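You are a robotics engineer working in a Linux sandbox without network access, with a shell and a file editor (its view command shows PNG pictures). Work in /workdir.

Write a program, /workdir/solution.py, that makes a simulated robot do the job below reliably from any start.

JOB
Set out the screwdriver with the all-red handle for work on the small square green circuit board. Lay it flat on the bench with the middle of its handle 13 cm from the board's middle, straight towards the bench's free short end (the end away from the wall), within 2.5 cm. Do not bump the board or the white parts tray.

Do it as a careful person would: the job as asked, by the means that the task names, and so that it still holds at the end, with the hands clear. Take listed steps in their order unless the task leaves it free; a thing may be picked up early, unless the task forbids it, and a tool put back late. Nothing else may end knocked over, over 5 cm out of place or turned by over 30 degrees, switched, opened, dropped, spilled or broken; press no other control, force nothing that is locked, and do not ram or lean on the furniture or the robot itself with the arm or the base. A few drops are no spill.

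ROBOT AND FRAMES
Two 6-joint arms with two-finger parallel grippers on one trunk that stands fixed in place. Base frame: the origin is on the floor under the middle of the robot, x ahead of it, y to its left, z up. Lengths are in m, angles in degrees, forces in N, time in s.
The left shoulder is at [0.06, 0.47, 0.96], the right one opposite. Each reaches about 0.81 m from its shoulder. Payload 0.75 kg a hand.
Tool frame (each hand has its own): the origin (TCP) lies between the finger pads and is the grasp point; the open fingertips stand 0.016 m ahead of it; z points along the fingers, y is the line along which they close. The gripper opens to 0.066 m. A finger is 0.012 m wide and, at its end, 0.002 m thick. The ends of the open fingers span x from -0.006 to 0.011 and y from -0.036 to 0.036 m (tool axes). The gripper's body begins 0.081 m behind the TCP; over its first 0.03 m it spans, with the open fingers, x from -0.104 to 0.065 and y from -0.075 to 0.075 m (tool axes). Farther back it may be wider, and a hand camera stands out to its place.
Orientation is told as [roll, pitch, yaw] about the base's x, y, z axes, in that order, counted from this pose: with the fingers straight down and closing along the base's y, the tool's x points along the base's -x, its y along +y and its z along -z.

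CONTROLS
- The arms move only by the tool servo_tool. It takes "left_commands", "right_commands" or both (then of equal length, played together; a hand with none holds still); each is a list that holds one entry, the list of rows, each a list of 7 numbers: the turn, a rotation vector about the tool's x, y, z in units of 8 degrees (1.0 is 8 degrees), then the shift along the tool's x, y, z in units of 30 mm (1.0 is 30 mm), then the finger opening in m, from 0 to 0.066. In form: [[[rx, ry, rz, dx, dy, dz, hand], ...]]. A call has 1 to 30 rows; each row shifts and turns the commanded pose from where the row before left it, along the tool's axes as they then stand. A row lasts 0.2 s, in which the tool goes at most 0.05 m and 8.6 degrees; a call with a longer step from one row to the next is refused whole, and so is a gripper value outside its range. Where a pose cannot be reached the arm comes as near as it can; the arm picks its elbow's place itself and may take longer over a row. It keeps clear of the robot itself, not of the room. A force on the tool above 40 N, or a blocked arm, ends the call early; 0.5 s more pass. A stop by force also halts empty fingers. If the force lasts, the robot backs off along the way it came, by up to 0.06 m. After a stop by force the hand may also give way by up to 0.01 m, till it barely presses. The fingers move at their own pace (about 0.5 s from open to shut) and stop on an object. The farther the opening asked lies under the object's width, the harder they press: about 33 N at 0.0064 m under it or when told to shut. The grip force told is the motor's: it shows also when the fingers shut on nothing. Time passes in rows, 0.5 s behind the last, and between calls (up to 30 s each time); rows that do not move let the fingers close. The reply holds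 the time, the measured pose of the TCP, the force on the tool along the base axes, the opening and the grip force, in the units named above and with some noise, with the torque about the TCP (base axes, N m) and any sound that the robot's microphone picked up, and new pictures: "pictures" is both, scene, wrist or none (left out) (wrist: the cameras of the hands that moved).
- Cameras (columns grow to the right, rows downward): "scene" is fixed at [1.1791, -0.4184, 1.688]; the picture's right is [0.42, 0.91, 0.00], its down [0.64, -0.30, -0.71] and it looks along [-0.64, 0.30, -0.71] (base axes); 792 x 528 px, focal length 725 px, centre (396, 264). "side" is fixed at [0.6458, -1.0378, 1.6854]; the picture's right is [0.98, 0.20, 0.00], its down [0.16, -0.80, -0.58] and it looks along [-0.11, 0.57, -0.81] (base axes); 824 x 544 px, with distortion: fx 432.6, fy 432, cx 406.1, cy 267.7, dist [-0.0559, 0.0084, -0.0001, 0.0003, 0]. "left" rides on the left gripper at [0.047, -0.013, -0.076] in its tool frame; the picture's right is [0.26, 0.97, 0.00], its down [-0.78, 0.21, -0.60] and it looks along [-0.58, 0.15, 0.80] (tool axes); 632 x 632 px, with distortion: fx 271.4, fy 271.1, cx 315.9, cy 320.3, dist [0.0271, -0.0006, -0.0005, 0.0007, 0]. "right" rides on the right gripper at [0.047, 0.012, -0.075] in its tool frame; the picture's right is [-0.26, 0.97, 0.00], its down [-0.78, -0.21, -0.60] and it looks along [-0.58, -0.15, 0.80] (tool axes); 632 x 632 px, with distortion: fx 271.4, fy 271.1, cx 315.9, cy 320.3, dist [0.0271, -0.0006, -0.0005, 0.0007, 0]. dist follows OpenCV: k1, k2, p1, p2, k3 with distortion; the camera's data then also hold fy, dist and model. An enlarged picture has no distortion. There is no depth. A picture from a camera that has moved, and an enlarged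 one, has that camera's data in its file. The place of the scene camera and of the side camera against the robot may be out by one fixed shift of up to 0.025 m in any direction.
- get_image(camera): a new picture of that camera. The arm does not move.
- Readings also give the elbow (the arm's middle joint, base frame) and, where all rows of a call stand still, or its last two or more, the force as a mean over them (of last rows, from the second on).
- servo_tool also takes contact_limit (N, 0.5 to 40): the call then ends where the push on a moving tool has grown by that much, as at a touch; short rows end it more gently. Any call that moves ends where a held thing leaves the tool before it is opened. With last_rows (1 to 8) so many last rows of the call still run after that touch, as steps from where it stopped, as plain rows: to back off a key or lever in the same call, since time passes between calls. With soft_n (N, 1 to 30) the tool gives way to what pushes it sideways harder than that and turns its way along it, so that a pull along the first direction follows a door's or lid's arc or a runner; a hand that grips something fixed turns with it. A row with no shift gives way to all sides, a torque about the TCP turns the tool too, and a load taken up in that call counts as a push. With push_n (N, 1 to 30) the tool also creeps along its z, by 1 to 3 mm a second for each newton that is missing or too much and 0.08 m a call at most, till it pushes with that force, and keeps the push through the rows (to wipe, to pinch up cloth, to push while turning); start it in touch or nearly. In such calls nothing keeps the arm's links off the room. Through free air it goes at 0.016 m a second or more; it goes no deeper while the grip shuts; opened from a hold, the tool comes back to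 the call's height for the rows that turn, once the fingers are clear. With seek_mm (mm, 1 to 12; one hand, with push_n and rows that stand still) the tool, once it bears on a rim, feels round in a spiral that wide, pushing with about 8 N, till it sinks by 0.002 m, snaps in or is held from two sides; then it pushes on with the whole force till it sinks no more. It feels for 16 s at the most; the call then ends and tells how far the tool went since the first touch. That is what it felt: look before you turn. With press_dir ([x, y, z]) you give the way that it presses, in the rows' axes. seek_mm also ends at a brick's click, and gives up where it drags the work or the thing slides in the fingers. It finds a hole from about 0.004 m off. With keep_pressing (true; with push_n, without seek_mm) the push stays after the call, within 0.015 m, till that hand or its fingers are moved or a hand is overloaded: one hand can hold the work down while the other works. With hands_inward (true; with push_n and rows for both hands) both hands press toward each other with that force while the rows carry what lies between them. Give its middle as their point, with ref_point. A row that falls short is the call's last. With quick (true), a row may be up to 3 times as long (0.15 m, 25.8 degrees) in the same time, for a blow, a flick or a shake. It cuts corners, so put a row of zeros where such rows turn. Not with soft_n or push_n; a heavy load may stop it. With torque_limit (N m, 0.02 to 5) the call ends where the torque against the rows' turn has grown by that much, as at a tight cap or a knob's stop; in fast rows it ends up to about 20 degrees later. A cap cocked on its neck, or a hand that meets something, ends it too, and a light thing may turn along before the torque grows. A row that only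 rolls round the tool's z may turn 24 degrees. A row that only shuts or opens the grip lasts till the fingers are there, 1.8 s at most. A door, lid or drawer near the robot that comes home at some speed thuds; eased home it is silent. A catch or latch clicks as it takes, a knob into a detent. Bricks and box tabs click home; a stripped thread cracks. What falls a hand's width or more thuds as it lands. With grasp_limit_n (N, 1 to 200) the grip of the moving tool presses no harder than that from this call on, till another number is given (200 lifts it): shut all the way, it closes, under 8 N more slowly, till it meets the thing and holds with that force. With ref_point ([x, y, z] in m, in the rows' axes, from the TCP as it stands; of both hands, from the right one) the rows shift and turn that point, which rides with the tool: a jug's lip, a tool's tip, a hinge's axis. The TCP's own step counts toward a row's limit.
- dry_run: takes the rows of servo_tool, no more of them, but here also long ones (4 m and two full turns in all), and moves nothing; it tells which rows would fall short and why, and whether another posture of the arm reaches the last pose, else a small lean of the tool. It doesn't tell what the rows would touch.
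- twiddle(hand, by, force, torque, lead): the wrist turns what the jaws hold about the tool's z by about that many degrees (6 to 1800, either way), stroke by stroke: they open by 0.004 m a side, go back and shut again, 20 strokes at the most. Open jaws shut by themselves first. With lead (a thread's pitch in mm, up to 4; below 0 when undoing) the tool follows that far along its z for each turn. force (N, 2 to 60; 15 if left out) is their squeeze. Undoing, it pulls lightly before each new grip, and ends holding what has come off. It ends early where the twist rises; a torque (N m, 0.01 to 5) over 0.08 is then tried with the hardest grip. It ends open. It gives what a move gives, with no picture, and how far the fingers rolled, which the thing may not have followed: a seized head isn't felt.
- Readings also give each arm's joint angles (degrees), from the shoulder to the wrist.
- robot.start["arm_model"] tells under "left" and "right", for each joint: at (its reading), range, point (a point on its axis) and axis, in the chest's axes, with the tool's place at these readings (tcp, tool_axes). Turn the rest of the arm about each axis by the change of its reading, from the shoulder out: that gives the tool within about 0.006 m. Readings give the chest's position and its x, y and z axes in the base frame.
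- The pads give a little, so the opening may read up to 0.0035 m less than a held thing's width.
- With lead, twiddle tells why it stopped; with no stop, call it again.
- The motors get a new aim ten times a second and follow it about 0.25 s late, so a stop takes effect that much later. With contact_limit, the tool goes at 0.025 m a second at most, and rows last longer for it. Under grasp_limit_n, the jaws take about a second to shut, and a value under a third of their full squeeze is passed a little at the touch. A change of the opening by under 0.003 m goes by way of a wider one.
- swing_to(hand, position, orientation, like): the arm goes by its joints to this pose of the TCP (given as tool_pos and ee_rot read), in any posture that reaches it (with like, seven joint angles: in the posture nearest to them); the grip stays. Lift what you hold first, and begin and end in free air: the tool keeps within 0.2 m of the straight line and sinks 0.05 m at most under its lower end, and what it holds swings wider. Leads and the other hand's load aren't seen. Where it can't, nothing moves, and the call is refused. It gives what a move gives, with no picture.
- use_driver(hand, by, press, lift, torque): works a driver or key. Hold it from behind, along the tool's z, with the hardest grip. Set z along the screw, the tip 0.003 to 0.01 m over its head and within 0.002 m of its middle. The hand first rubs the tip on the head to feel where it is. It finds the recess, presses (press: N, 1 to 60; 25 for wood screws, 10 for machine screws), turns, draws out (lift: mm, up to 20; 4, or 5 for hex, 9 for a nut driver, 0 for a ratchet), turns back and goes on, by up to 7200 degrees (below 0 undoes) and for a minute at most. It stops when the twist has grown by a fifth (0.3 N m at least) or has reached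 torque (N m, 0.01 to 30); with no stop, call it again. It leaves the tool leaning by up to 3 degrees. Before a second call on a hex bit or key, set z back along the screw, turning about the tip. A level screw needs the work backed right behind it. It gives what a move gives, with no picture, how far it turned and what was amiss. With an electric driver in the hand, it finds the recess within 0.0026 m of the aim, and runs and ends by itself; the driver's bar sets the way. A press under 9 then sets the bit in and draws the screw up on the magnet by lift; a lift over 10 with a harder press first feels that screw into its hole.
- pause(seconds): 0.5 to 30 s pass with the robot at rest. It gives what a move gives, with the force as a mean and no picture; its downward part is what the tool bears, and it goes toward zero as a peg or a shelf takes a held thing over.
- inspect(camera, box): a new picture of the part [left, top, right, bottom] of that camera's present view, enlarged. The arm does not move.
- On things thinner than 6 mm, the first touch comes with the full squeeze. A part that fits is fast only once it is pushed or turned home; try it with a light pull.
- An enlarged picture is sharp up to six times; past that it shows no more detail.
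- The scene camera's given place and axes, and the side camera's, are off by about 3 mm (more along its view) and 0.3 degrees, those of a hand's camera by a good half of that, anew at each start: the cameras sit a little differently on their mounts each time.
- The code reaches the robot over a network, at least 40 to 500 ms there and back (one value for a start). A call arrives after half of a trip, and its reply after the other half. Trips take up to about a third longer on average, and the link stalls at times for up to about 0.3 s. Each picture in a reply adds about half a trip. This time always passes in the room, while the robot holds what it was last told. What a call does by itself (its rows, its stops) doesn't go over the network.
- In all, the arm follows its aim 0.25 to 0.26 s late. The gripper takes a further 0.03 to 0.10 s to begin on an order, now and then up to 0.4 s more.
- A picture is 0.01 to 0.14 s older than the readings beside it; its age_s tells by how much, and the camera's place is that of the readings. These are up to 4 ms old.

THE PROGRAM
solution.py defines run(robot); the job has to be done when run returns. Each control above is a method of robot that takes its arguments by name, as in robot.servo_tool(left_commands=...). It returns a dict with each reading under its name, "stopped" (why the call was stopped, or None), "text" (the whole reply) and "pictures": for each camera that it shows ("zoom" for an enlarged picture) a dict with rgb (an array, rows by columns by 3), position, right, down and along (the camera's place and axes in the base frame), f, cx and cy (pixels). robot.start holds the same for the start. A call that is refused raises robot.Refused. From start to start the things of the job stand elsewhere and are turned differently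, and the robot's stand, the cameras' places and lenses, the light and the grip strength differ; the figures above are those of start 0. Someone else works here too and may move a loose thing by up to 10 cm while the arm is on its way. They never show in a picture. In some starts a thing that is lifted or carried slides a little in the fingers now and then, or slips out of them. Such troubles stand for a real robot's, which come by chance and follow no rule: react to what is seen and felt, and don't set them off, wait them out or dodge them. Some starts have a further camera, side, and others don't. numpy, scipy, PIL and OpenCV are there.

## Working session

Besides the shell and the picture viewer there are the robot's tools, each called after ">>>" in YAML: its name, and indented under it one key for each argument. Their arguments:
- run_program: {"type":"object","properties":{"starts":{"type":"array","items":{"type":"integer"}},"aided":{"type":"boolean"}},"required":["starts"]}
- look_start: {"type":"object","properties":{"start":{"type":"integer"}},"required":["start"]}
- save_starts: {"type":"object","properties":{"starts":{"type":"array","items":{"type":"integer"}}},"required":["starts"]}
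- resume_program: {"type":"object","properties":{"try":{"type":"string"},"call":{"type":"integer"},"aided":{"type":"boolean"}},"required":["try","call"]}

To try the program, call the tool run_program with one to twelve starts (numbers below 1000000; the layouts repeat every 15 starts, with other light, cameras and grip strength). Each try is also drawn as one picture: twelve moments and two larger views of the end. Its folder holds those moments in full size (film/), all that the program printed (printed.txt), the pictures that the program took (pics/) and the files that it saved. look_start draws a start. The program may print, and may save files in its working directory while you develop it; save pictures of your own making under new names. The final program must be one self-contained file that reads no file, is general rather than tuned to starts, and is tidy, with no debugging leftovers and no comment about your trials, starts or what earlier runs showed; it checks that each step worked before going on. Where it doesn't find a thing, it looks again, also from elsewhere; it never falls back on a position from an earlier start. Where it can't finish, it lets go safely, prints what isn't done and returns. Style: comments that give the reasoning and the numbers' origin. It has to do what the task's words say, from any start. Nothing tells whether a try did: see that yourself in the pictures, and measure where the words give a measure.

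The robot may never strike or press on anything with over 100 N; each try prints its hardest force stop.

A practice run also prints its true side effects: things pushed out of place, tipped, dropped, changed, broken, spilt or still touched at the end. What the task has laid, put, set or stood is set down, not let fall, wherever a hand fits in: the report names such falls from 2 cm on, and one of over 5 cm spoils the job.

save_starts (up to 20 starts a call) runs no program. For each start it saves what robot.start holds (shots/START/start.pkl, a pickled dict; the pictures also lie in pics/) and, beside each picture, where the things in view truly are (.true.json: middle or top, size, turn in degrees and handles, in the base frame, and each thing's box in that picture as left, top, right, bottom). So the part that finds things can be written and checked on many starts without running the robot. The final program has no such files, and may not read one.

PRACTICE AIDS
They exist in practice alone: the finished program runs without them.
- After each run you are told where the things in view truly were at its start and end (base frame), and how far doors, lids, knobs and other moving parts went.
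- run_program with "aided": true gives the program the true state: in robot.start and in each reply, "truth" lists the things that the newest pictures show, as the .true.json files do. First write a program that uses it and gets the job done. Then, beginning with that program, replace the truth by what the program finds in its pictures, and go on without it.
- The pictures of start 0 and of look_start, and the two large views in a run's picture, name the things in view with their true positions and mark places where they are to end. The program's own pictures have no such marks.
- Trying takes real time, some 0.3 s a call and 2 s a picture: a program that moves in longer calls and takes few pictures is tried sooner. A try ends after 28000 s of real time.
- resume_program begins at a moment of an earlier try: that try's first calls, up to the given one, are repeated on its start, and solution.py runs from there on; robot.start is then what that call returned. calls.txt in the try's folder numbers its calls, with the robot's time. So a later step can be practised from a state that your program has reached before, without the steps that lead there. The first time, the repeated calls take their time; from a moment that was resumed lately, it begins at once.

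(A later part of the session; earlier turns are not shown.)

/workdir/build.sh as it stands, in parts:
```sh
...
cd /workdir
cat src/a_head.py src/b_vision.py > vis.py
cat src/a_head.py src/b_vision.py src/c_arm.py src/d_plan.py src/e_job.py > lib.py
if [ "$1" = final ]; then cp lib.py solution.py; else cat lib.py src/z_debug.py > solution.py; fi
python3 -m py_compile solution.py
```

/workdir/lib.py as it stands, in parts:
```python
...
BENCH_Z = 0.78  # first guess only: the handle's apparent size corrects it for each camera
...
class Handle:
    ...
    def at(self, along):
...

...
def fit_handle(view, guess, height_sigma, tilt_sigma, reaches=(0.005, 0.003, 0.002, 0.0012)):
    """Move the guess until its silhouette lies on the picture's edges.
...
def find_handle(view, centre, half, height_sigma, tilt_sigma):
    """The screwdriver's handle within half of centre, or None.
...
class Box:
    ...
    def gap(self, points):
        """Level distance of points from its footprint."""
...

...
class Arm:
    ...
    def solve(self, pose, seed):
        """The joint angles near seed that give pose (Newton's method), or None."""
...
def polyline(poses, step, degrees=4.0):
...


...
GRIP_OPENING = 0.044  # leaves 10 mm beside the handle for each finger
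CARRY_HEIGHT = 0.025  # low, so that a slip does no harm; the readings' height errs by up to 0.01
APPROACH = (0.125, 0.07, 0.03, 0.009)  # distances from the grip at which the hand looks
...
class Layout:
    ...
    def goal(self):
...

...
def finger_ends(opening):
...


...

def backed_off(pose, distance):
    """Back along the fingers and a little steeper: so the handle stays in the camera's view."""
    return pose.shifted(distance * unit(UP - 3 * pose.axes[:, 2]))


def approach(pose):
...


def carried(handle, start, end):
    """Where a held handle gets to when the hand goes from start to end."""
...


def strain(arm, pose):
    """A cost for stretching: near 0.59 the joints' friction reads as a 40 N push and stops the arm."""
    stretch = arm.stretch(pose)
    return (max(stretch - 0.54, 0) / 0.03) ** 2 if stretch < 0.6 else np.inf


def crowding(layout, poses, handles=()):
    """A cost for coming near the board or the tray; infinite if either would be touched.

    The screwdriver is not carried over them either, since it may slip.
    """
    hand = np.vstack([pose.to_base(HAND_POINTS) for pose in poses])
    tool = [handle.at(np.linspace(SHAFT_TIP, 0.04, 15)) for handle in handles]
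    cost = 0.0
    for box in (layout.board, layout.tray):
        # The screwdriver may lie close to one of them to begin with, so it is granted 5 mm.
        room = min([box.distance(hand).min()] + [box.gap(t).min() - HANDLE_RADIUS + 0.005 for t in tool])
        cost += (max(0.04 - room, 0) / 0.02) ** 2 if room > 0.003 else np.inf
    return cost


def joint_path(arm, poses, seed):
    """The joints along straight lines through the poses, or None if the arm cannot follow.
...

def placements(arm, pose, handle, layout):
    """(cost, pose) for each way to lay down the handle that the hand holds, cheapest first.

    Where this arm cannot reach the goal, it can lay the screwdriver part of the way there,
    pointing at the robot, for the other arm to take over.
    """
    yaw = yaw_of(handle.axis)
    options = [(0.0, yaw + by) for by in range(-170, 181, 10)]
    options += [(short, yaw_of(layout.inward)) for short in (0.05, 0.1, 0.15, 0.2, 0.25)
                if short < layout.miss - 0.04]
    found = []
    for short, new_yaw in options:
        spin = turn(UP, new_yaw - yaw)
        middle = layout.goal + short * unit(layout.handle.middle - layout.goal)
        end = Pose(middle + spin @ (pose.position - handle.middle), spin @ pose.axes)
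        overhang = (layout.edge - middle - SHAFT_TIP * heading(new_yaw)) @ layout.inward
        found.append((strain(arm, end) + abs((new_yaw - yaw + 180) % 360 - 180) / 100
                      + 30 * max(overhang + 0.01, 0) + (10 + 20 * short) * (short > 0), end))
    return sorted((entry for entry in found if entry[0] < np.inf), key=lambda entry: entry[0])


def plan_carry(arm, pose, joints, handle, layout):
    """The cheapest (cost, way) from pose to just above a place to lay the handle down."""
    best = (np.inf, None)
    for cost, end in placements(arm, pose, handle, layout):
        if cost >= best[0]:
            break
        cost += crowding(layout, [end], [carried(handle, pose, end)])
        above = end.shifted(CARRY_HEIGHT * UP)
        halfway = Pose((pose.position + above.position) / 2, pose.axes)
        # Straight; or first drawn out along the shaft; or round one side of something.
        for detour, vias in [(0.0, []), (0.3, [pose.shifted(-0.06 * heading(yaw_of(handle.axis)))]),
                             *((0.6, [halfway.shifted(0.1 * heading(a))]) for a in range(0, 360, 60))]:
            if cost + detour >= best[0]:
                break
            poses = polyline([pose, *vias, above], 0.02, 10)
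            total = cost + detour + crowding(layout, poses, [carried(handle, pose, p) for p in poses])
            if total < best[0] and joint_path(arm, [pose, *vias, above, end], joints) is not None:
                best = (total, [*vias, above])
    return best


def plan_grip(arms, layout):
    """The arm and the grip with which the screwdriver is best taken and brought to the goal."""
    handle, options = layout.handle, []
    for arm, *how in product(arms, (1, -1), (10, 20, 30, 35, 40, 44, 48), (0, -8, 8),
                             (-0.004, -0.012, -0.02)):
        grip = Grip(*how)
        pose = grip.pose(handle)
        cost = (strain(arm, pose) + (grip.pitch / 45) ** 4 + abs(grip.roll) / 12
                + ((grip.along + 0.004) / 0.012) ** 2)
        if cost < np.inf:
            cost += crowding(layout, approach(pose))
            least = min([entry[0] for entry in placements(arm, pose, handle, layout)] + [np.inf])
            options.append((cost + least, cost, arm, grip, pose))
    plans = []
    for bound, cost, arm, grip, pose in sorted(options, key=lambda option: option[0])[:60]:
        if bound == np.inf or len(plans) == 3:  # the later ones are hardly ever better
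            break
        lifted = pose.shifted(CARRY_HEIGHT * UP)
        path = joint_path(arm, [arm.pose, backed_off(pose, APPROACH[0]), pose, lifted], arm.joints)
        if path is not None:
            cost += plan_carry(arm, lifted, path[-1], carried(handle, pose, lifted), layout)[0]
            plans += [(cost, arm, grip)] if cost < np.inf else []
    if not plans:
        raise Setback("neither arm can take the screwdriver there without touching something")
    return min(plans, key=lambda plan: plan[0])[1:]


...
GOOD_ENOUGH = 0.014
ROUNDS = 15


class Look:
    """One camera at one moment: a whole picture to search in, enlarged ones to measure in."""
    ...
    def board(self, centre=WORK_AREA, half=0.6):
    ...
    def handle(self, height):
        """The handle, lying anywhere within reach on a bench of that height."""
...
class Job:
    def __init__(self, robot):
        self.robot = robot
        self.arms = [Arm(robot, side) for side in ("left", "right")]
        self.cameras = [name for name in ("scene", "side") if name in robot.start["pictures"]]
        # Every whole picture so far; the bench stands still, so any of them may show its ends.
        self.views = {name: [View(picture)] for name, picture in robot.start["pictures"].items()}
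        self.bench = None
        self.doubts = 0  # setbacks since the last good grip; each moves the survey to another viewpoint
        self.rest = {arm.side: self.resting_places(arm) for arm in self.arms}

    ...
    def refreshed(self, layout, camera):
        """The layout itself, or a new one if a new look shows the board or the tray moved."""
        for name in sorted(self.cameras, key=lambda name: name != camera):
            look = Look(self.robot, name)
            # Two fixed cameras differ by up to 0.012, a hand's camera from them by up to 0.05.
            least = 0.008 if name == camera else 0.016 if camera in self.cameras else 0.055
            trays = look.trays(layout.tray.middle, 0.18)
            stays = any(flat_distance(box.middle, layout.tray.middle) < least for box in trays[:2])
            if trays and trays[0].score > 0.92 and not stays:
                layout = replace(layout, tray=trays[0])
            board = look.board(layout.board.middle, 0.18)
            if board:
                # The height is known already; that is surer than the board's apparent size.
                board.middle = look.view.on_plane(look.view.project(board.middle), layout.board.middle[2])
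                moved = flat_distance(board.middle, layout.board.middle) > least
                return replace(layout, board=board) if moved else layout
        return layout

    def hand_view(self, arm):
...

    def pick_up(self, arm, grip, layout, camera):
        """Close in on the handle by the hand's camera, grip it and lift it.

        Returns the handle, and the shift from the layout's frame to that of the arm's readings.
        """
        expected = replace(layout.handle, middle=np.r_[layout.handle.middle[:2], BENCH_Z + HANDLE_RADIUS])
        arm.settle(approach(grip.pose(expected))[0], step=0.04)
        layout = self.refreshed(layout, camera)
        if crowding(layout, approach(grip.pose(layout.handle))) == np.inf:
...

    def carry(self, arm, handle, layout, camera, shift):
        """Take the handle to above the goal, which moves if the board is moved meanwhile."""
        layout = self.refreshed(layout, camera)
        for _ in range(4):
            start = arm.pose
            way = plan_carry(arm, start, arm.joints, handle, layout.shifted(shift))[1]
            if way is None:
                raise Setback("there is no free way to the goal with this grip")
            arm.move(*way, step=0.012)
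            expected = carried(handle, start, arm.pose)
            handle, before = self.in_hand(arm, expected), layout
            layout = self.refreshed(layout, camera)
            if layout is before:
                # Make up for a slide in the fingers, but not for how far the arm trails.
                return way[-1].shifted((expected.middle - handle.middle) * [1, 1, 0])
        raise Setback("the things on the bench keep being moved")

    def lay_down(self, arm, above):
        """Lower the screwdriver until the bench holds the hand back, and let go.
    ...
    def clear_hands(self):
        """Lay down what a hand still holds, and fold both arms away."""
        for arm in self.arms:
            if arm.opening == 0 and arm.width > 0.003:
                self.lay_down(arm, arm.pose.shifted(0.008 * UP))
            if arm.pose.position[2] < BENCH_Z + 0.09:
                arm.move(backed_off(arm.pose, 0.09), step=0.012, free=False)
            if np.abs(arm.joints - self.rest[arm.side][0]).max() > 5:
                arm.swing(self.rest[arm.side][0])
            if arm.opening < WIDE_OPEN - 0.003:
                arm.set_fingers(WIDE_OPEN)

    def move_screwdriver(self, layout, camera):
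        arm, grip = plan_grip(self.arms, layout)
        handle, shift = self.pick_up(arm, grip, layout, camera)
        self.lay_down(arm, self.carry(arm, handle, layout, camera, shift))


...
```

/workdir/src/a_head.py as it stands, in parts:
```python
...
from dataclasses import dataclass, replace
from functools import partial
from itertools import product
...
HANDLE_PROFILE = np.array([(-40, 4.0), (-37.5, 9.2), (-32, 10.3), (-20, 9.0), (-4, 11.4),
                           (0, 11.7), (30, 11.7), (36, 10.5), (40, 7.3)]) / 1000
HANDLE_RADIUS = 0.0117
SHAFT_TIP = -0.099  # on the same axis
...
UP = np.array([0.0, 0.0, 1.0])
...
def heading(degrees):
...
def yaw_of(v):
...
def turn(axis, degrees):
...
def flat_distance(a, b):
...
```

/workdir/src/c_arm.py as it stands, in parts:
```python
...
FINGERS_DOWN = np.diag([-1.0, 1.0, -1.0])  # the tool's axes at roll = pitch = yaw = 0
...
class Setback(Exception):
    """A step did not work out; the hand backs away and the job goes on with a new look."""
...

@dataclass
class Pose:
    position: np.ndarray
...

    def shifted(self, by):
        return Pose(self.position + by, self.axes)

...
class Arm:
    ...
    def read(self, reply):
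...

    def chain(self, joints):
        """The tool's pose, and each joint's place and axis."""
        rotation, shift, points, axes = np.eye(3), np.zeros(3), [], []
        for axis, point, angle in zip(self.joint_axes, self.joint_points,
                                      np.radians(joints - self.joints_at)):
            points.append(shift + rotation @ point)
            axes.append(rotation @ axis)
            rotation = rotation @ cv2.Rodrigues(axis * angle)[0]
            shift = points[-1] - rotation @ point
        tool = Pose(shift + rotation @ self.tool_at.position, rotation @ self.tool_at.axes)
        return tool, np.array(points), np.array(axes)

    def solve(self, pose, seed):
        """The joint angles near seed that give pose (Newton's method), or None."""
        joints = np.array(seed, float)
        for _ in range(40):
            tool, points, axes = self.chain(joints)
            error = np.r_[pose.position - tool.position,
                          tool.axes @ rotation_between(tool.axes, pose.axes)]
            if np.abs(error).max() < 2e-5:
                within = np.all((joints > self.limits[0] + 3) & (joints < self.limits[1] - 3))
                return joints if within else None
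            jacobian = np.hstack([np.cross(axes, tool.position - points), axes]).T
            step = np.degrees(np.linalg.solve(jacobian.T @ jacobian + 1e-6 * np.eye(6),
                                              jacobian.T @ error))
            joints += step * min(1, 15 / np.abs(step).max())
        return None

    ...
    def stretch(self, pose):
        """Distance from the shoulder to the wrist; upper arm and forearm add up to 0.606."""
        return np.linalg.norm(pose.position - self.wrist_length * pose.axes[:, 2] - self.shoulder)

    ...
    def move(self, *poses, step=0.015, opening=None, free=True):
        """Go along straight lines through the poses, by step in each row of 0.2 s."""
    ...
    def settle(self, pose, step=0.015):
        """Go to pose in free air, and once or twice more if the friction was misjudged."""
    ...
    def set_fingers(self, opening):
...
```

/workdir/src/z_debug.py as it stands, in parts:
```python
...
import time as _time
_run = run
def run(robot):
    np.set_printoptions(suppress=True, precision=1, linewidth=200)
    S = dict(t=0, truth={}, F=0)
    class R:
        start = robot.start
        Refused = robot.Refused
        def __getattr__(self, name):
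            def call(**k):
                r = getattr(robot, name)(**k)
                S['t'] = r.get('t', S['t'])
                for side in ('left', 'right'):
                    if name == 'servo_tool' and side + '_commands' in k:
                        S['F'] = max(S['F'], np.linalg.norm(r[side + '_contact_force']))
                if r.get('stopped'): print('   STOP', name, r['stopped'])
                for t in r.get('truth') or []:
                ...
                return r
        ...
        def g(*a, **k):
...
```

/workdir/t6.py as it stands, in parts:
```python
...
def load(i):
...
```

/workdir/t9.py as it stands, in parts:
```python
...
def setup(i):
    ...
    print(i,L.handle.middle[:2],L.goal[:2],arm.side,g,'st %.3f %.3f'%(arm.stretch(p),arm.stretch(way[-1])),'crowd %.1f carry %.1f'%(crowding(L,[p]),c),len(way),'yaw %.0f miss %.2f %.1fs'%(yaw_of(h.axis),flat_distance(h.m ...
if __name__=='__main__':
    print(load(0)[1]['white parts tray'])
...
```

View /workdir/runs/010_start105/film.png

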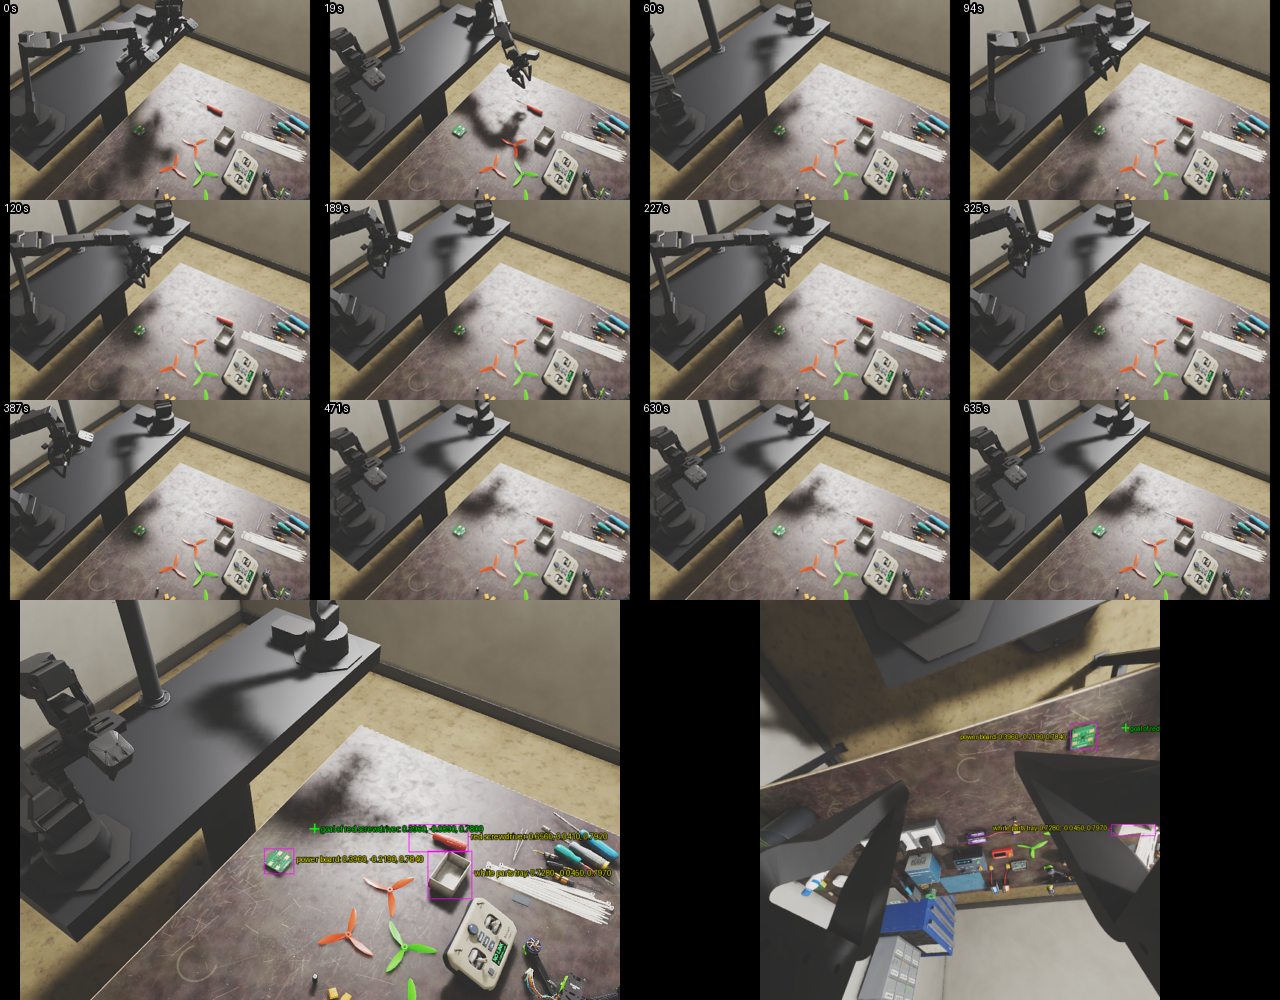

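```bash
cd /workdir && cp -r src src_v2 && python3 - <<'EOF'
import re
p='src/d_plan.py'; s=open(p).read()

s=s.replace('''    def shifted(self, by):
        def moved(thing):''','''    @cached_property
    def places(self):
        """Where the handle may be laid down: its middles, its yaws, and what each costs.

        An arm that cannot reach the goal may lay it near there, for the other to take over.
        """
        entries = [(0, 0, yaw) for yaw in range(0, 360, 10)]
        entries += [entry for entry in product(np.linspace(-0.2, 0.2, 9), (-0.05, 0, 0.05), (-30, 0, 30))
                    if 0.01 < np.hypot(*entry[:2]) < self.miss - 0.04]
        along, across, yaws = np.array(entries, float).T
        middles = self.goal + np.outer(along, self.free_way) + np.outer(across, self.inward)
        overhang = (self.edge - middles) @ self.inward - SHAFT_TIP * np.cos(np.radians(yaws))
        short = np.hypot(along, across)
        costs = 30 * np.maximum(overhang + 0.01, 0) + (10 + 20 * short) * (short > 0)
        return middles, yaws + yaw_of(self.inward), costs

    def shifted(self, by):
        def moved(thing):''')

a=s.index('@dataclass\nclass Grip'); b=s.index('def backed_off')
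s=s[:a]+'''@dataclass(frozen=True)
class Grip:
    """How the hand takes the screwdriver. Leaning it gains the reach that a far one needs."""
    way: int      # 1: the hand leans in from the shaft's side, -1: from the butt's
    pitch: float  # that lean; beyond 48 degrees the hand's body comes too near the bench
    roll: float   # a lean across the handle
    along: float  # the place on the axis; the weight's middle is near -0.01
    skew: float   # a turn about the vertical; the jaws then swing the thin shaft into line

    @property
    def on_shaft(self):
        return self.along < HANDLE_PROFILE[0, 0]

    def held(self, handle):
        """The handle as it lies once the jaws have shut."""
        axis = turn(UP, self.skew) @ handle.axis
        return replace(handle, middle=handle.at(self.along) - self.along * axis, axis=axis)

    def pose(self, handle):
        """The hand's pose, with the ends of the open fingers 2 mm above the bench."""
        frame = turn(UP, yaw_of(self.way * handle.axis) + self.skew) @ turn((1, 0, 0), self.roll)
        axes = frame @ turn((0, 1, 0), -self.pitch) @ FINGERS_DOWN
        rise = 0.002 - HANDLE_RADIUS - (finger_ends(GRIP_OPENING) @ axes[2]).min()
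        return Pose(handle.at(self.along) + frame[:, 2] * rise / frame[2, 2], axes)

    def cost(self):
        """An upright, square grip near the weight's middle is the surest."""
        place = 4 - 50 * (self.along + 0.07) if self.on_shaft else ((self.along + 0.004) / 0.012) ** 2
        return place + (self.pitch / 45) ** 4 + abs(self.roll) / 12 + (self.skew / 15) ** 2


# The shaft is for a handle that lies out of reach, or too close to something else.
GRIPS = [Grip(*how) for how in (
    *product((1, -1), (10, 20, 30, 35, 40, 44, 48), (0, -8, 8), (-0.004, -0.012, -0.02), (0,)),
    *product((1,), (20, 35, 44, 48), (0, -8, 8), (-0.07, -0.085), range(-30, 31, 10)))]


'''+s[b:]

a=s.index('def strain'); b=s.index('def crowding')
s=s[:a]+'''def strain(arm, pose):
    """A cost for stretching: near 0.59 the joints' friction reads as a 40 N push and stops the arm."""
    stretch = arm.stretch(pose)
    return np.where(stretch < 0.6, (np.maximum(stretch - 0.53, 0) / 0.04) ** 4, np.inf)


'''+s[b:]

a=s.index('def placements'); b=s.index('def plan_carry')
s=s[:a]+'''def placements(arm, pose, handle, layout):
    """(cost, pose) for each way to lay down the handle that the hand holds, cheapest first."""
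    middles, yaws, costs = layout.places
    turns = (yaws - yaw_of(handle.axis) + 180) % 360 - 180
    spins = turn(UP, turns[:, None])
    ends = Pose(middles + spins @ (pose.position - handle.middle), spins @ pose.axes)
    costs = costs + strain(arm, ends) + np.abs(turns) / 100
    costs[(ends.position - layout.edge) @ layout.inward < 0.025] = np.inf  # no bench to feel there
    for k in np.argsort(costs):
        yield costs[k], Pose(ends.position[k], ends.axes[k])


'''+s[b:]

a=s.index('def plan_grip')
s=s[:a]+'''def plan_grip(arms, layout, tried):
    """The arm and the grip with which the screwdriver is best taken and brought to the goal.

    A grip that has been tried in vain costs more each time, so that another gets its turn.
    """
    options = []
    for arm, grip in product(arms, GRIPS):
        pose, held = grip.pose(layout.handle), grip.held(layout.handle)
        cost = grip.cost() + strain(arm, pose) + tried.count((arm, grip))
        if cost < np.inf:
            cost += crowding(layout, approach(pose), [layout.handle, held])
            options.append((cost + next(placements(arm, pose, held, layout))[0], cost, arm, grip))
    plans = []
    for bound, cost, arm, grip in sorted(options, key=lambda option: option[0])[:80]:
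        if bound == np.inf or len(plans) == 3:  # the later ones are hardly ever better
            break
        pose = grip.pose(layout.handle)
        lifted = pose.shifted(CARRY_HEIGHT * UP)
        path = joint_path(arm, [arm.pose, backed_off(pose, APPROACH[0]), pose, lifted], arm.joints)
        if path is not None:
            held = carried(grip.held(layout.handle), pose, lifted)
            cost += plan_carry(arm, lifted, path[-1], held, layout)[0]
            plans += [(cost, arm, grip)] if cost < np.inf else []
    if not plans:
        raise Setback("neither arm can take the screwdriver there without touching something")
    return min(plans, key=lambda plan: plan[0])[1:]


'''
open(p,'w').write(s)

p='src/c_arm.py'; s=open(p).read()
s=s.replace('''        return np.linalg.norm(pose.position - self.wrist_length * pose.axes[:, 2] - self.shoulder)''',
'''        wrist = pose.position - self.wrist_length * pose.axes[..., 2]
        return np.linalg.norm(wrist - self.shoulder, axis=-1)''')
open(p,'w').write(s)
p='src/a_head.py'; s=open(p).read()
s=s.replace('from functools import partial','from functools import cached_property, partial')
open(p,'w').write(s)
EOF
./build.sh
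cat > t10.py <<'EOF'
from t9 import setup
from lib import *
import time,sys
from multiprocessing import Pool
np.set_printoptions(suppress=True,precision=3,linewidth=200)
def sim(arms,L,verbose=False):
    out=[]
    for r in range(4):
        t=time.time()
        try: arm,g=plan_grip(arms,L,[])
        except Setback as e: return out+['FAIL']
        t=time.time()-t
        p=g.pose(L.handle); up=p.shifted(CARRY_HEIGHT*UP); q=joint_path(arm,[arm.pose,backed_off(p,.125),p,up],arm.joints)[-1]
        held=g.held(L.handle)
        c,way=plan_carry(arm,up,q,carried(held,p,up),L); h=carried(held,p,way[-1].shifted(-CARRY_HEIGHT*UP))
        out.append('%s p%d r%d a%d s%d st%.3f/%.3f cr%.1f yaw%.0f %.1fs'%(arm.side[0],g.way*g.pitch,g.roll,g.along*1000,g.skew,arm.stretch(p),arm.stretch(way[-1]),crowding(L,[p],[held]),yaw_of(h.axis),t))
        L=replace(L,handle=h)
        if L.miss<.01: return out
    return out+['LOOP']
def case(k):
    rng=np.random.default_rng(k); arms,L=setup(k%15)
    if k>=15:
        while 1:
            h=Handle(L.handle.middle+rng.uniform(.05,.1)*heading(rng.uniform(0,360)),heading(rng.uniform(-30,30)))
            pts=h.at(np.linspace(SHAFT_TIP,.04,20))
            if min(L.tray.gap(pts).min(),L.board.gap(pts).min())>.022: break
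        L=replace(L,handle=h)
    return k,L.handle.middle[:2],round(yaw_of(L.handle.axis)),min(flat_distance(L.handle.middle,a.shoulder) for a in arms),sim(arms,L)
if __name__=='__main__':
    with Pool(2) as P: R=P.map(case,range(int(sys.argv[1]),int(sys.argv[2])),1)
    n=0
    for k,m,y,d,o in R:
        if k<15 or o[-1] in('FAIL','LOOP') or (len(sys.argv)>3 and (len(o)>1 or ' a-70' in o[0] or 'a-85' in o[0])): print(k,m,y,'%.3f'%d,' | '.join(o))
    print('fail',sum(r[4][-1] in('FAIL','LOOP') for r in R),'relay',sum(len(r[4])>1 for r in R),'shaft',sum('a-70' in r[4][0] or 'a-85' in r[4][0] for r in R),'of',len(R))
EOF
OMP_NUM_THREADS=1 timeout 550 python3 t10.py 0 75 v
```

```text
0 [0.615 0.08 ] 0 0.679 l p40 r-8 a-4 s0 st0.560/0.527 cr0.0 yaw-30 0.6s
1 [ 0.672 -0.146] 0 0.693 r p40 r8 a-12 s0 st0.560/0.535 cr3.0 yaw-40 2.5s
2 [0.667 0.11 ] 0 0.706 l p48 r-8 a-12 s0 st0.562/0.544 cr0.0 yaw-30 0.7s
3 [0.614 0.114] 0 0.659 l p35 r0 a-4 s0 st0.563/0.462 cr0.0 yaw-50 2.5s
4 [0.596 0.099] 0 0.652 l p35 r0 a-4 s0 st0.559/0.513 cr0.0 yaw0 0.6s
5 [ 0.58  -0.032] 0 0.680 r p44 r8 a-4 s0 st0.562/0.329 cr0.2 yaw0 0.7s
6 [0.584 0.154] 0 0.612 l p35 r0 a-4 s0 st0.514/0.550 cr0.0 yaw-40 0.6s
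7 [0.631 0.075] 0 0.695 l p48 r-8 a-4 s0 st0.563/0.532 cr0.0 yaw-40 0.7s
8 [0.639 0.074] 0 0.702 l p48 r-8 a-12 s0 st0.563/0.519 cr0.0 yaw-0 0.6s
9 [ 0.61  -0.039] 0 0.699 r p48 r8 a-12 s0 st0.567/0.526 cr0.3 yaw0 0.6s
10 [0.668 0.111] 0 0.706 l p48 r-8 a-4 s0 st0.568/0.474 cr1.3 yaw-30 0.6s
11 [ 0.583 -0.037] 0 0.679 r p44 r8 a-4 s0 st0.560/0.529 cr0.0 yaw0 0.7s
12 [0.675 0.157] 0 0.691 l p48 r0 a-4 s0 st0.560/0.444 cr0.0 yaw0 0.7s
13 [0.612 0.055] 0 0.691 l p48 r-8 a-4 s0 st0.562/0.538 cr0.0 yaw-10 0.6s
14 [0.566 0.018] 0 0.678 l p44 r-8 a-4 s0 st0.563/0.482 cr0.0 yaw-30 1.0s
25 [0.691 0.014] -23 0.779 l p48 r0 a-70 s0 st0.569/0.433 cr0.0 yaw-30 0.5s
40 [0.638 0.03 ] 27 0.727 r p48 r0 a-70 s0 st0.556/0.348 cr0.0 yaw30 0.7s
43 [0.692 0.077] -29 0.744 l p35 r0 a-70 s0 st0.560/0.493 cr0.0 yaw-30 0.6s
46 [ 0.747 -0.179] -25 0.746 r p44 r8 a-70 s20 st0.575/0.560 cr3.2 yaw-40 1.8s
47 [0.67  0.023] -2 0.756 l p48 r-8 a-70 s-10 st0.561/0.544 cr0.0 yaw-10 0.4s
59 [ 0.602 -0.052] -23 0.684 l p44 r0 a-70 s0 st0.563/0.422 cr0.1 yaw-40 0.5s
62 [0.666 0.03 ] 17 0.749 r p48 r0 a-85 s10 st0.567/0.328 cr0.0 yaw30 0.6s
68 [0.682 0.014] 10 0.772 r p48 r0 a-85 s20 st0.569/0.425 cr0.5 yaw30 0.7s
70 [0.657 0.043] -11 0.734 l p44 r0 a-70 s0 st0.552/0.441 cr0.3 yaw-30 0.5s
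72 [0.767 0.161] -16 0.772 l p48 r0 a-70 s0 st0.557/0.353 cr0.2 yaw-20 0.5s
fail 0 relay 0 shaft 10 of 75
```

```bash
cd /workdir && time OMP_NUM_THREADS=1 timeout 570 python3 t10.py 75 800
```

```text
330 [0.703 0.034] 19 0.777 FAIL
420 [0.699 0.05 ] 29 0.765 FAIL
427 [0.707 0.058] 17 0.767 FAIL
fail 3 relay 6 shaft 178 of 725
real	5m48.640s
user	11m15.296s
sys	0m3.478s
```

```bash
cd /workdir && python3 - <<'EOF'
p='src/e_job.py'; s=open(p).read()

s=s.replace('''        self.doubts = 0  # setbacks since the last good grip; each moves the survey to another viewpoint
''','''        self.doubts = 0  # setbacks since a hand last found the handle; each changes the viewpoint
        self.tried = []  # the arms and grips that did not get hold of it
        # From each camera's frame to that of the arms' readings, once a hand has seen the handle.
        self.shifts = {name: np.zeros(3) for name in self.views}
''')

s=s.replace('''            # Two fixed cameras differ by up to 0.012, a hand's camera from them by up to 0.05.
            least = 0.008 if name == camera else 0.016 if camera in self.cameras else 0.055
''','''            least = 0.008 if name == camera else 0.055  # two cameras' frames differ by up to 0.05
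''')

a=s.index('    def pick_up'); b=s.index('    def carry')
s=s[:a]+'''    def close_in(self, arm, grip, layout, camera):
        """Bring the open fingers to the screwdriver by the hand's camera; return the handle."""
        expected = layout.shifted(self.shifts[camera]).handle
        expected.middle[2] = BENCH_Z + HANDLE_RADIUS
        arm.settle(approach(grip.pose(expected))[0], step=0.04)
        layout = self.refreshed(layout, camera)
        if crowding(layout, approach(grip.pose(layout.handle))) == np.inf:
            raise Setback("something has been put in the hand's way")
        handle = find_handle(self.hand_view(arm), expected.middle, 0.06, 0.012, 4)
        # The fixed camera's shift and the readings' error add up to 0.045 and 8 degrees at most.
        if (handle is None or flat_distance(handle.middle, layout.handle.middle) > 0.045
                or handle.axis @ expected.axis < np.cos(np.radians(14))):
            self.shifts[camera] = np.zeros(3)
            raise Setback("the screwdriver is not where it was seen")
        self.doubts = -1  # whatever goes wrong from here on is no fault of the viewpoint
        self.shifts[camera] = handle.middle - layout.handle.middle
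        if strain(arm, grip.pose(handle)) > strain(arm, grip.pose(expected)) + 3:
            raise Setback("the screwdriver lies farther off than it seemed")
        self.tried.append((arm, grip))
        arm.opening = GRIP_OPENING
        for distance in APPROACH[1:]:
            arm.settle(backed_off(grip.pose(handle), distance), step=max(distance / 4, 0.006))
            before, handle = handle, fit_handle(self.hand_view(arm), handle, 0.006, 4)
            # Close up, the fingers hide up to half of the outline: then it must lie as before.
            if handle.score < (0.25 if flat_distance(handle.middle, before.middle) < 0.003 else 0.5):
                raise Setback("the screwdriver is no longer in front of the fingers")
        self.shifts[camera] = handle.middle - layout.handle.middle
        arm.move(grip.pose(handle), step=0.004, free=False)
        return handle

    def pick_up(self, arm, grip, handle):
        """Shut the fingers and lift; return where the handle is then."""
        arm.set_fingers(0.0)
        least, most = SHAFT_WIDTHS if grip.on_shaft else HANDLE_WIDTHS
        if not least < arm.width < most:
            raise Setback("the fingers did not close on the screwdriver")
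        self.tried.clear()
        gripped = arm.pose
        arm.settle(gripped.shifted(CARRY_HEIGHT * UP), step=0.008)
        return self.in_hand(arm, carried(grip.held(handle), gripped, arm.pose))

    def in_hand(self, arm, expected):
        """Where the held handle is now; it may have slid in the fingers."""
        if not arm.holds:
            raise Setback("the screwdriver has slipped out of the fingers")
        seen = fit_handle(self.hand_view(arm), expected, 0.005, 6)
        return seen if seen.score > 0.55 else expected

'''+s[b:]

s=s.replace('''    def carry(self, arm, handle, layout, camera, shift):''','''    def carry(self, arm, handle, layout, camera):''')
s=s.replace('''handle, layout.shifted(shift))[1]''','''handle, layout.shifted(self.shifts[camera]))[1]''')
s=s.replace('''            if arm.opening == 0 and arm.width > 0.003:''','''            if arm.holds:''')
s=s.replace('''        arm, grip = plan_grip(self.arms, layout)
        handle, shift = self.pick_up(arm, grip, layout, camera)
        self.lay_down(arm, self.carry(arm, handle, layout, camera, shift))
''','''        arm, grip = plan_grip(self.arms, layout.shifted(self.shifts[camera]), self.tried)
        handle = self.pick_up(arm, grip, self.close_in(arm, grip, layout, camera))
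        self.lay_down(arm, self.carry(arm, handle, layout, camera))
''')
s=s.replace('''ROUNDS = 15
''','''ROUNDS = 15
HANDLE_WIDTHS = (0.016, 0.03)  # what the opening may read with the handle between the fingers
SHAFT_WIDTHS = (0.001, 0.008)
''')
open(p,'w').write(s)

p='src/c_arm.py'; s=open(p).read()
s=s.replace('''    def chain(self, joints):''','''    @property
    def holds(self):
        return self.opening == 0 and self.width > 0.001  # shut on nothing, it reads under 0.0005

    def chain(self, joints):''')
open(p,'w').write(s)

p='src/z_debug.py'; s=open(p).read()
s=s.replace('''                if r.get('stopped')''','''                if name == 'servo_tool' and 'sound' in r.get('text','').lower(): print('   SOUND', r['text'][-200:].replace('\\n',' '))
                if r.get('stopped')''')
open(p,'w').write(s)
EOF
./build.sh; python3 - <<'EOF'
import sys; sys.path.insert(0,'/workdir')
import lib, t10
from itertools import product
lib.GRIPS += [lib.Grip(*h) for h in product((1,),(48,),(0,-8,8),(-.085,),(-50,-40,40,50))]
for k in (330,420,427): print(t10.case(k))
EOF
```

```text
(330, array([0.703, 0.034]), 19, np.float64(0.7770484013997081), ['FAIL'])
(420, array([0.699, 0.05 ]), 29, np.float64(0.7646933242547077), ['FAIL'])
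(427, array([0.707, 0.058]), 17, np.float64(0.7671669833666481), ['FAIL'])
```

>>> run_program:
  starts: [105,110]
  aided: true

```text
start 105: the program ran to its end; ended at 83 s after 41 calls; force stops 0; side effects: none; picture: runs/011_start105/film.png
truly, at the start (base frame, m): red screwdriver middle [0.586, 0.08, 0.792], turned -180.0 degrees; bare bench edge top [0.425, -0.33, 0.78], turned 90.0 degrees; power board middle [0.396, -0.219, 0.784], turned 90.0 degrees; white parts tray middle [0.728, -0.045, 0.797], turned 179.0 degrees; orange left-turning propeller middle [0.626, -0.15, 0.783], turned -171.0 degrees; orange right-turning propeller middle [0.611, -0.292, 0.783], turned -134.0 degrees
truly, at the end (base frame, m): red screwdriver middle [0.371, -0.081, 0.792], turned 155.0 degrees; bare bench edge top [0.425, -0.33, 0.78], turned 90.0 degrees; power board middle [0.396, -0.219, 0.784], turned 90.0 degrees; white parts tray middle [0.728, -0.045, 0.797], turned 179.0 degrees
truly, parts that move: beeper switch turns from -16 (shut) to 16 (open) degrees: -16 at the start, -16 to -16 on the way, -16 at the end; transmitter model wheel turns from 0 (shut) to 360 (open) degrees: -0 at the start, -0 to -0 on the way, -0 at the end
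Done: the handle's middle lies 6 mm from the goal.

start 110: the program ran to its end; ended at 84 s after 40 calls; force stops 0; side effects: none; picture: runs/011_start110/film.png
truly, at the start (base frame, m): red screwdriver middle [0.55, -0.032, 0.792], turned -180.0 degrees; bare bench edge top [0.425, -0.38, 0.78], turned 90.0 degrees; power board middle [0.41, -0.323, 0.784], turned 90.0 degrees; white parts tray middle [0.708, -0.041, 0.797], turned -57.0 degrees; orange right-turning propeller middle [0.611, -0.342, 0.783], turned -134.0 degrees; orange left-turning propeller middle [0.626, -0.2, 0.783], turned -171.0 degrees; capacitor middle [0.621, -0.451, 0.79], turned -170.0 degrees; green left-turning propeller middle [0.715, -0.292, 0.783], turned 152.0 degrees; spare battery connector middle [0.663, -0.453, 0.784], turned 131.0 degrees; purple battery plug middle [0.689, -0.451, 0.784], turned 96.0 degrees; purple standoff middle [0.705, -0.454, 0.783], turned 90.0 degrees; battery lead middle [0.676, -0.511, 0.79]
truly, at the end (base frame, m): red screwdriver middle [0.384, -0.193, 0.792], turned -179.0 degrees; bare bench edge top [0.425, -0.38, 0.78], turned 90.0 degrees; power board middle [0.41, -0.323, 0.784], turned 90.0 degrees; white parts tray middle [0.708, -0.041, 0.797], turned -57.0 degrees
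truly, parts that move: beeper switch turns from -16 (shut) to 16 (open) degrees: -16 at the start, -16 to -16 on the way, -16 at the end; transmitter model wheel turns from 0 (shut) to 360 (open) degrees: -0 at the start, -0 to -0 on the way, -0 at the end; pitch stick turns from 0 (shut) to 24 (open) degrees: -0.1 at the start, -0.1 to -0.1 on the way, -0.1 at the end; roll stick turns from 0 (shut) to 22 (open) degrees: -0 at the start, -0 to -0 on the way, -0 at the end; transmitter select key slides from 0 (shut) to 1 (open) mm: -0 at the start, -0 to -0 on the way, -0 at the end; arm switch turns from -16 (shut) to 16 (open) degrees: -16 at the start, -16 to -16 on the way, -16 at the end; transmitter back key slides from 0 (shut) to 1 (open) mm: -0 at the start, -0 to -0 on the way, -0 at the end
Done: the handle's middle lies 6 mm from the goal.
```

```bash
cd /workdir && for s in 105 110; do echo "== $s"; grep -v "move err" runs/011_start$s/log.txt | cut -c1-150 | head -22; done
```

```text
== 105
   7 board scene 0.95 [ 392.3 -201.   785.8] (0.8s)
   7 handle scene 0.88 [612.9 101.3 797.9] yaw 0.2 tilt -0.1 true [615.5  80.  792. ] -180.0 0 (4.0s)
   7 survey miss 280.8 way 90.5 tray 1.00 [724.6 -27.9 785.8] (8.6s)
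   7 plan_grip left Grip(way=1, pitch=40, roll=0, along=-0.004, skew=0) st 0.560 (0.4s)
  22 board scene 0.95 [ 392.5 -201.2  786. ] (0.3s)
     hand find 0.94 [624.4  78.6 798.7] yaw -4.4 tilt 3.6  true [615.5  80.  792. ] -180.0 0
     hand fit 0.95 [622.3  76.7 796.5] yaw -4.5 tilt 3.7  true [615.5  80.  792. ] -180.0 0
     hand fit 0.96 [619.6  73.7 794.9] yaw -4.3 tilt 3.4  true [615.5  80.  792. ] -180.0 0
     hand fit 0.94 [618.1  71.7 795.1] yaw -4.3 tilt 3.2  true [615.5  80.  792. ] -180.0 0
     hand fit 0.82 [619.6  72.7 820.4] yaw -4.3 tilt 4.0  true [617.5  81.  817. ] 180.0 2
  42 board scene 0.95 [ 392.3 -201.1  785.8] (0.3s)
     hand fit 0.77 [396.2 -99.5 819. ] yaw -30.5 tilt 2.1  true [396.7 -92.5 818. ] 155.0 2
  51 board scene 0.77 [ 398.1 -207.4  797.3] (0.3s)
  79 board scene 0.95 [ 392.3 -201.1  785.8] (0.7s)
  79 handle scene 0.91 [394.2 -75.8 798. ] yaw -24.4 tilt -0.2 true [397.7 -93.5 792. ] 155.0 0 (4.1s)
  79 survey miss 5.7 way 90.5 tray 1.00 [725.3 -26.4 785.8] (7.6s)
Done: the handle's middle lies 6 mm from the goal.
== 110
   9 board scene 0.96 [ 410.  -341.1  794.4] (0.6s)
   9 handle scene 0.92 [582.  -48.5 806.7] yaw 0.5 tilt -0.3 true [579.5 -32.  792. ] -180.0 0 (4.0s)
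   9 survey miss 237.4 way 90.4 tray 1.00 [710.  -56.8 794.4] (8.4s)
   9 plan_grip right Grip(way=1, pitch=40, roll=8, along=-0.004, skew=0) st 0.557 (0.5s)
  26 board scene 0.96 [ 410.7 -341.2  794.9] (0.3s)
     hand find 0.93 [576.5 -20.7 792.4] yaw -1.4 tilt 0.5  true [579.5 -32.  792. ] -180.0 0
     hand fit 0.97 [575.9 -24.4 790.8] yaw -0.8 tilt 0.0  true [579.5 -32.  792. ] -180.0 0
     hand fit 0.94 [576.1 -26.9 791.8] yaw -0.9 tilt -0.2  true [579.5 -32.  792. ] -180.0 0
     hand fit 0.91 [576.4 -28.  791.8] yaw -1.1 tilt -0.7  true [579.5 -32.  792. ] -180.0 0
     hand fit 0.86 [575.5 -27.6 817.6] yaw 0.6 tilt -0.2  true [579.5 -32.  816. ] 180.0 0
  47 board scene 0.94 [ 410.3 -341.2  794.7] (0.2s)
     hand fit 0.87 [ 403.4 -189.   814. ] yaw -1.0 tilt -0.9  true [ 412.5 -191.5  816. ] -179.0 1
  55 board scene 0.89 [ 417.1 -342.1  799.5] (0.2s)
  80 board scene 0.96 [ 410.  -341.1  794.5] (0.5s)
  80 handle scene 0.95 [ 414.9 -209.8  806.7] yaw 1.9 tilt -0.3 true [ 413.5 -192.5  792. ] -179.0 0 (3.1s)
  80 survey miss 5.9 way 90.4 tray 1.00 [710.5 -57.4 794.5] (6.2s)
Done: the handle's middle lies 6 mm from the goal.
```

```bash
cd /workdir && python3 - <<'EOF'
from t9 import setup
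from lib import *
np.set_printoptions(suppress=True,precision=3,linewidth=200)
arms,L=setup(0)
for m,y in (((0.703,0.034),19),((0.699,0.05),29)):
    L=replace(L,handle=Handle(np.array([*m,.7917]),heading(y)))
    R=[]
    for arm,g in product(arms,GRIPS):
        p=g.pose(L.handle); R.append((arm.stretch(p),arm.side,g,crowding(L,approach(p),[L.handle,g.held(L.handle)])))
    for r in sorted(R,key=lambda r:r[0])[:4]: print(r)
print(arms[0].shoulder,arms[0].wrist_length)
EOF
grep -n "" runs/010_start105/calls.txt | sed -n 14,24p | cut -c1-150;  grep -n "" runs/010_start110/calls.txt | sed -n 14,24p | cut -c1-150
```

```text
(np.float64(0.5876312390881914), 'right', Grip(way=1, pitch=48, roll=-8, along=-0.085, skew=30), np.float64(0.6041867333565666))
(np.float64(0.5879477937245805), 'right', Grip(way=1, pitch=48, roll=8, along=-0.085, skew=10), np.float64(0.6041867333565666))
(np.float64(0.588830866218458), 'right', Grip(way=1, pitch=48, roll=8, along=-0.085, skew=20), np.float64(0.6041867333565666))
(np.float64(0.5891218628289988), 'right', Grip(way=1, pitch=48, roll=0, along=-0.085, skew=20), np.float64(0.6041867333565666))
(np.float64(0.5907657846992449), 'right', Grip(way=1, pitch=48, roll=-8, along=-0.085, skew=20), np.float64(0.014757996497932104))
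(np.float64(0.5910930766947378), 'right', Grip(way=1, pitch=48, roll=8, along=-0.085, skew=0), np.float64(0.014757996497932104))
(np.float64(0.591950002083959), 'right', Grip(way=1, pitch=48, roll=8, along=-0.085, skew=10), np.float64(0.014757996497932104))
(np.float64(0.5922614693316393), 'right', Grip(way=1, pitch=48, roll=0, along=-0.085, skew=10), np.float64(0.014757996497932104))
[0.06 0.47 0.96] 0.19981811729670557
14:14 34.4 s servo_tool
15:15 36.2 s servo_tool
16:16 36.5 s get_image
17:17 37.4 s inspect
18:18 40.4 s inspect
19:19 46.3 s servo_tool
20:20 48.7 s servo_tool
21:21 49.1 s get_image
22:22 50.0 s inspect
23:23 52.8 s inspect
24:24 60.3 s servo_tool
14:14 38.3 s servo_tool
15:15 40.2 s servo_tool
16:16 40.5 s get_image
17:17 41.3 s inspect
18:18 44.0 s inspect
19:19 45.5 s inspect
20:20 52.1 s servo_tool
21:21 55.2 s servo_tool
22:22 55.5 s get_image
23:23 56.3 s inspect
24:24 59.3 s inspect
```

```bash
cd /workdir && python3 - <<'EOF'
from t9 import setup
from lib import *
np.set_printoptions(suppress=True,precision=1,linewidth=200)
arms,L=setup(0); arm=arms[1]
print(arm.limits)
L=replace(L,handle=Handle(np.array([0.703,0.034,.7917]),heading(19)))
g=Grip(way=1, pitch=48, roll=0, along=-0.085, skew=20)
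p=g.pose(L.handle); lifted=p.shifted(.025*UP)
poses=polyline([arm.pose,backed_off(p,.125),p,lifted],.04,10)
q=arm.joints
for x in poses:
    q2=arm.solve(x,q); print(x.position*1000,'%.3f'%arm.stretch(x),q2)
    if q2 is None: break
    q=q2
EOF
```

```text
[[-175. -104.    2. -175. -105. -175.]
 [ 175.   70.  178.  175.  126.  175.]]
[ 265.1 -441.3 1135.5] 0.423 [  7.2 -28.8 102.6   0.8 103.    5. ]
[ 286.5 -412.7 1118.8] 0.415 [ 13.4 -26.8 104.7   1.   95.7   8.6]
[ 307.9 -384.1 1102. ] 0.409 [ 18.5 -24.2 106.4   0.8  88.1  11.2]
[ 329.3 -355.4 1085.3] 0.405 [ 22.8 -21.  107.4   0.4  80.6  13. ]
[ 350.7 -326.8 1068.6] 0.403 [ 26.4 -17.2 107.9  -0.2  73.1  14.1]
[ 372.1 -298.2 1051.9] 0.403 [ 29.3 -13.  107.8  -0.9  65.7  14.7]
[ 393.5 -269.5 1035.1] 0.406 [ 31.7  -8.3 107.1  -1.6  58.5  14.9]
[ 414.9 -240.9 1018.4] 0.411 [ 33.7  -3.3 105.8  -2.4  51.7  14.9]
[ 436.3 -212.3 1001.7] 0.419 [ 35.4   2.  103.7  -3.2  45.3  14.6]
[ 457.8 -183.7  984.9] 0.430 [ 36.8   7.6 100.9  -4.   39.3  14. ]
[ 479.2 -155.   968.2] 0.443 [37.9 13.5 97.3 -4.7 33.9 13.2]
[ 500.6 -126.4  951.5] 0.458 [38.9 19.6 92.9 -5.3 29.  12.1]
[522.  -97.8 934.8] 0.476 [39.7 26.  87.5 -5.6 24.9 10.5]
[543.4 -69.1 918. ] 0.497 [40.3 32.7 81.  -5.3 21.6  8.3]
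[564.8 -40.5 901.3] 0.520 [40.8 39.8 73.1 -4.1 19.2  5. ]
[579.2 -28.8 876.2] 0.535 [40.7 45.7 67.1 -3.9 19.2  4.8]
[593.7 -17.1 851.1] 0.552 [40.7 52.1 59.9 -3.6 20.1  4.5]
[608.2  -5.4 826. ] 0.570 [40.6 59.2 50.8 -3.2 22.1  4. ]
[622.6   6.3 800.9] 0.589 None
```

```bash
cd /workdir && python3 - <<'EOF'
p='src/d_plan.py'; s=open(p).read()
s=s.replace('''    pitch: float  # that lean; beyond 48 degrees the hand's body comes too near the bench''',
'''    pitch: float  # that lean; the hand's body clears the bench by 25 mm at 48 degrees, 19 at 52''')
s=s.replace('''        return place + (self.pitch / 45) ** 4 + abs(self.roll) / 12 + (self.skew / 15) ** 2''',
'''        lean = (self.pitch / 45) ** 4 + max(self.pitch - 48, 0) + abs(self.roll) / 12
        return place + lean + (self.skew / 15) ** 2''')
s=s.replace("(20, 35, 44, 48), (0, -8, 8), (-0.07, -0.085), range(-30, 31, 10)","(20, 35, 44, 48, 52), (0, -8, 8), (-0.07, -0.085), range(-30, 31, 10)")
open(p,'w').write(s)
p='src/c_arm.py'; s=open(p).read()
s=s.replace("(joints > self.limits[0] + 3) & (joints < self.limits[1] - 3)","(joints > self.limits[0] + 2) & (joints < self.limits[1] - 2)")
open(p,'w').write(s)
p='src/z_debug.py'; s=open(p).read()
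s=s.replace('''    class R:
        start = robot.start
''','''    st = dict(robot.start)
    if 'arm_model' not in st or 'scene' not in (st.get('pictures') or {}):
        import pickle
        st.setdefault('arm_model', pickle.load(open('/workdir/shots/0/start.pkl', 'rb'))['arm_model'])
        st['pictures'] = {}
        for c in ('scene', 'side', 'left', 'right'):
            try: st['pictures'][c] = robot.get_image(camera=c)['pictures'][c]
            except robot.Refused: pass
    if NO_SIDE: st['pictures'] = {k: v for k, v in st['pictures'].items() if k != 'side'}
    class R:
        start = st
''')
s=s.replace("_run = run\n","_run = run\nNO_SIDE = False\n")
open(p,'w').write(s)
EOF
./build.sh; python3 - <<'EOF'
import sys; sys.path.insert(0,'/workdir')
import lib, t10
for k in (330,420,427): print(t10.case(k))
EOF
```

```text
(330, array([0.703, 0.034]), 19, np.float64(0.7770484013997081), ['r p48 r8 a-85 s10 st0.588/0.535 cr0.0 yaw-40 2.1s'])
(420, array([0.699, 0.05 ]), 29, np.float64(0.7646933242547077), ['r p52 r8 a-85 s0 st0.583/0.540 cr0.0 yaw-40 1.4s'])
(427, array([0.707, 0.058]), 17, np.float64(0.7671669833666481), ['FAIL'])
```

>>> resume_program:
  try: "010_start105"
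  call: 15
  aided: true

```text
start 105: the program ran to its end; ended at 111 s after 41 calls; force stops 0; side effects: none; picture: runs/012_start105/film.png
truly, at the start (base frame, m): red screwdriver middle [0.586, 0.08, 0.792], turned -180.0 degrees; bare bench edge top [0.425, -0.33, 0.78], turned 90.0 degrees; power board middle [0.396, -0.219, 0.784], turned 90.0 degrees; white parts tray middle [0.728, -0.045, 0.797], turned 179.0 degrees; orange left-turning propeller middle [0.626, -0.15, 0.783], turned -171.0 degrees; orange right-turning propeller middle [0.611, -0.292, 0.783], turned -134.0 degrees
truly, at the end (base frame, m): red screwdriver middle [0.377, -0.086, 0.792], turned 159.0 degrees; bare bench edge top [0.425, -0.33, 0.78], turned 90.0 degrees; power board middle [0.396, -0.219, 0.784], turned 90.0 degrees; white parts tray middle [0.728, -0.045, 0.797], turned 179.0 degrees
truly, parts that move: beeper switch turns from -16 (shut) to 16 (open) degrees: -16 at the start, -16 to -16 on the way, -16 at the end
Done: the handle's middle lies 13 mm from the goal.
```

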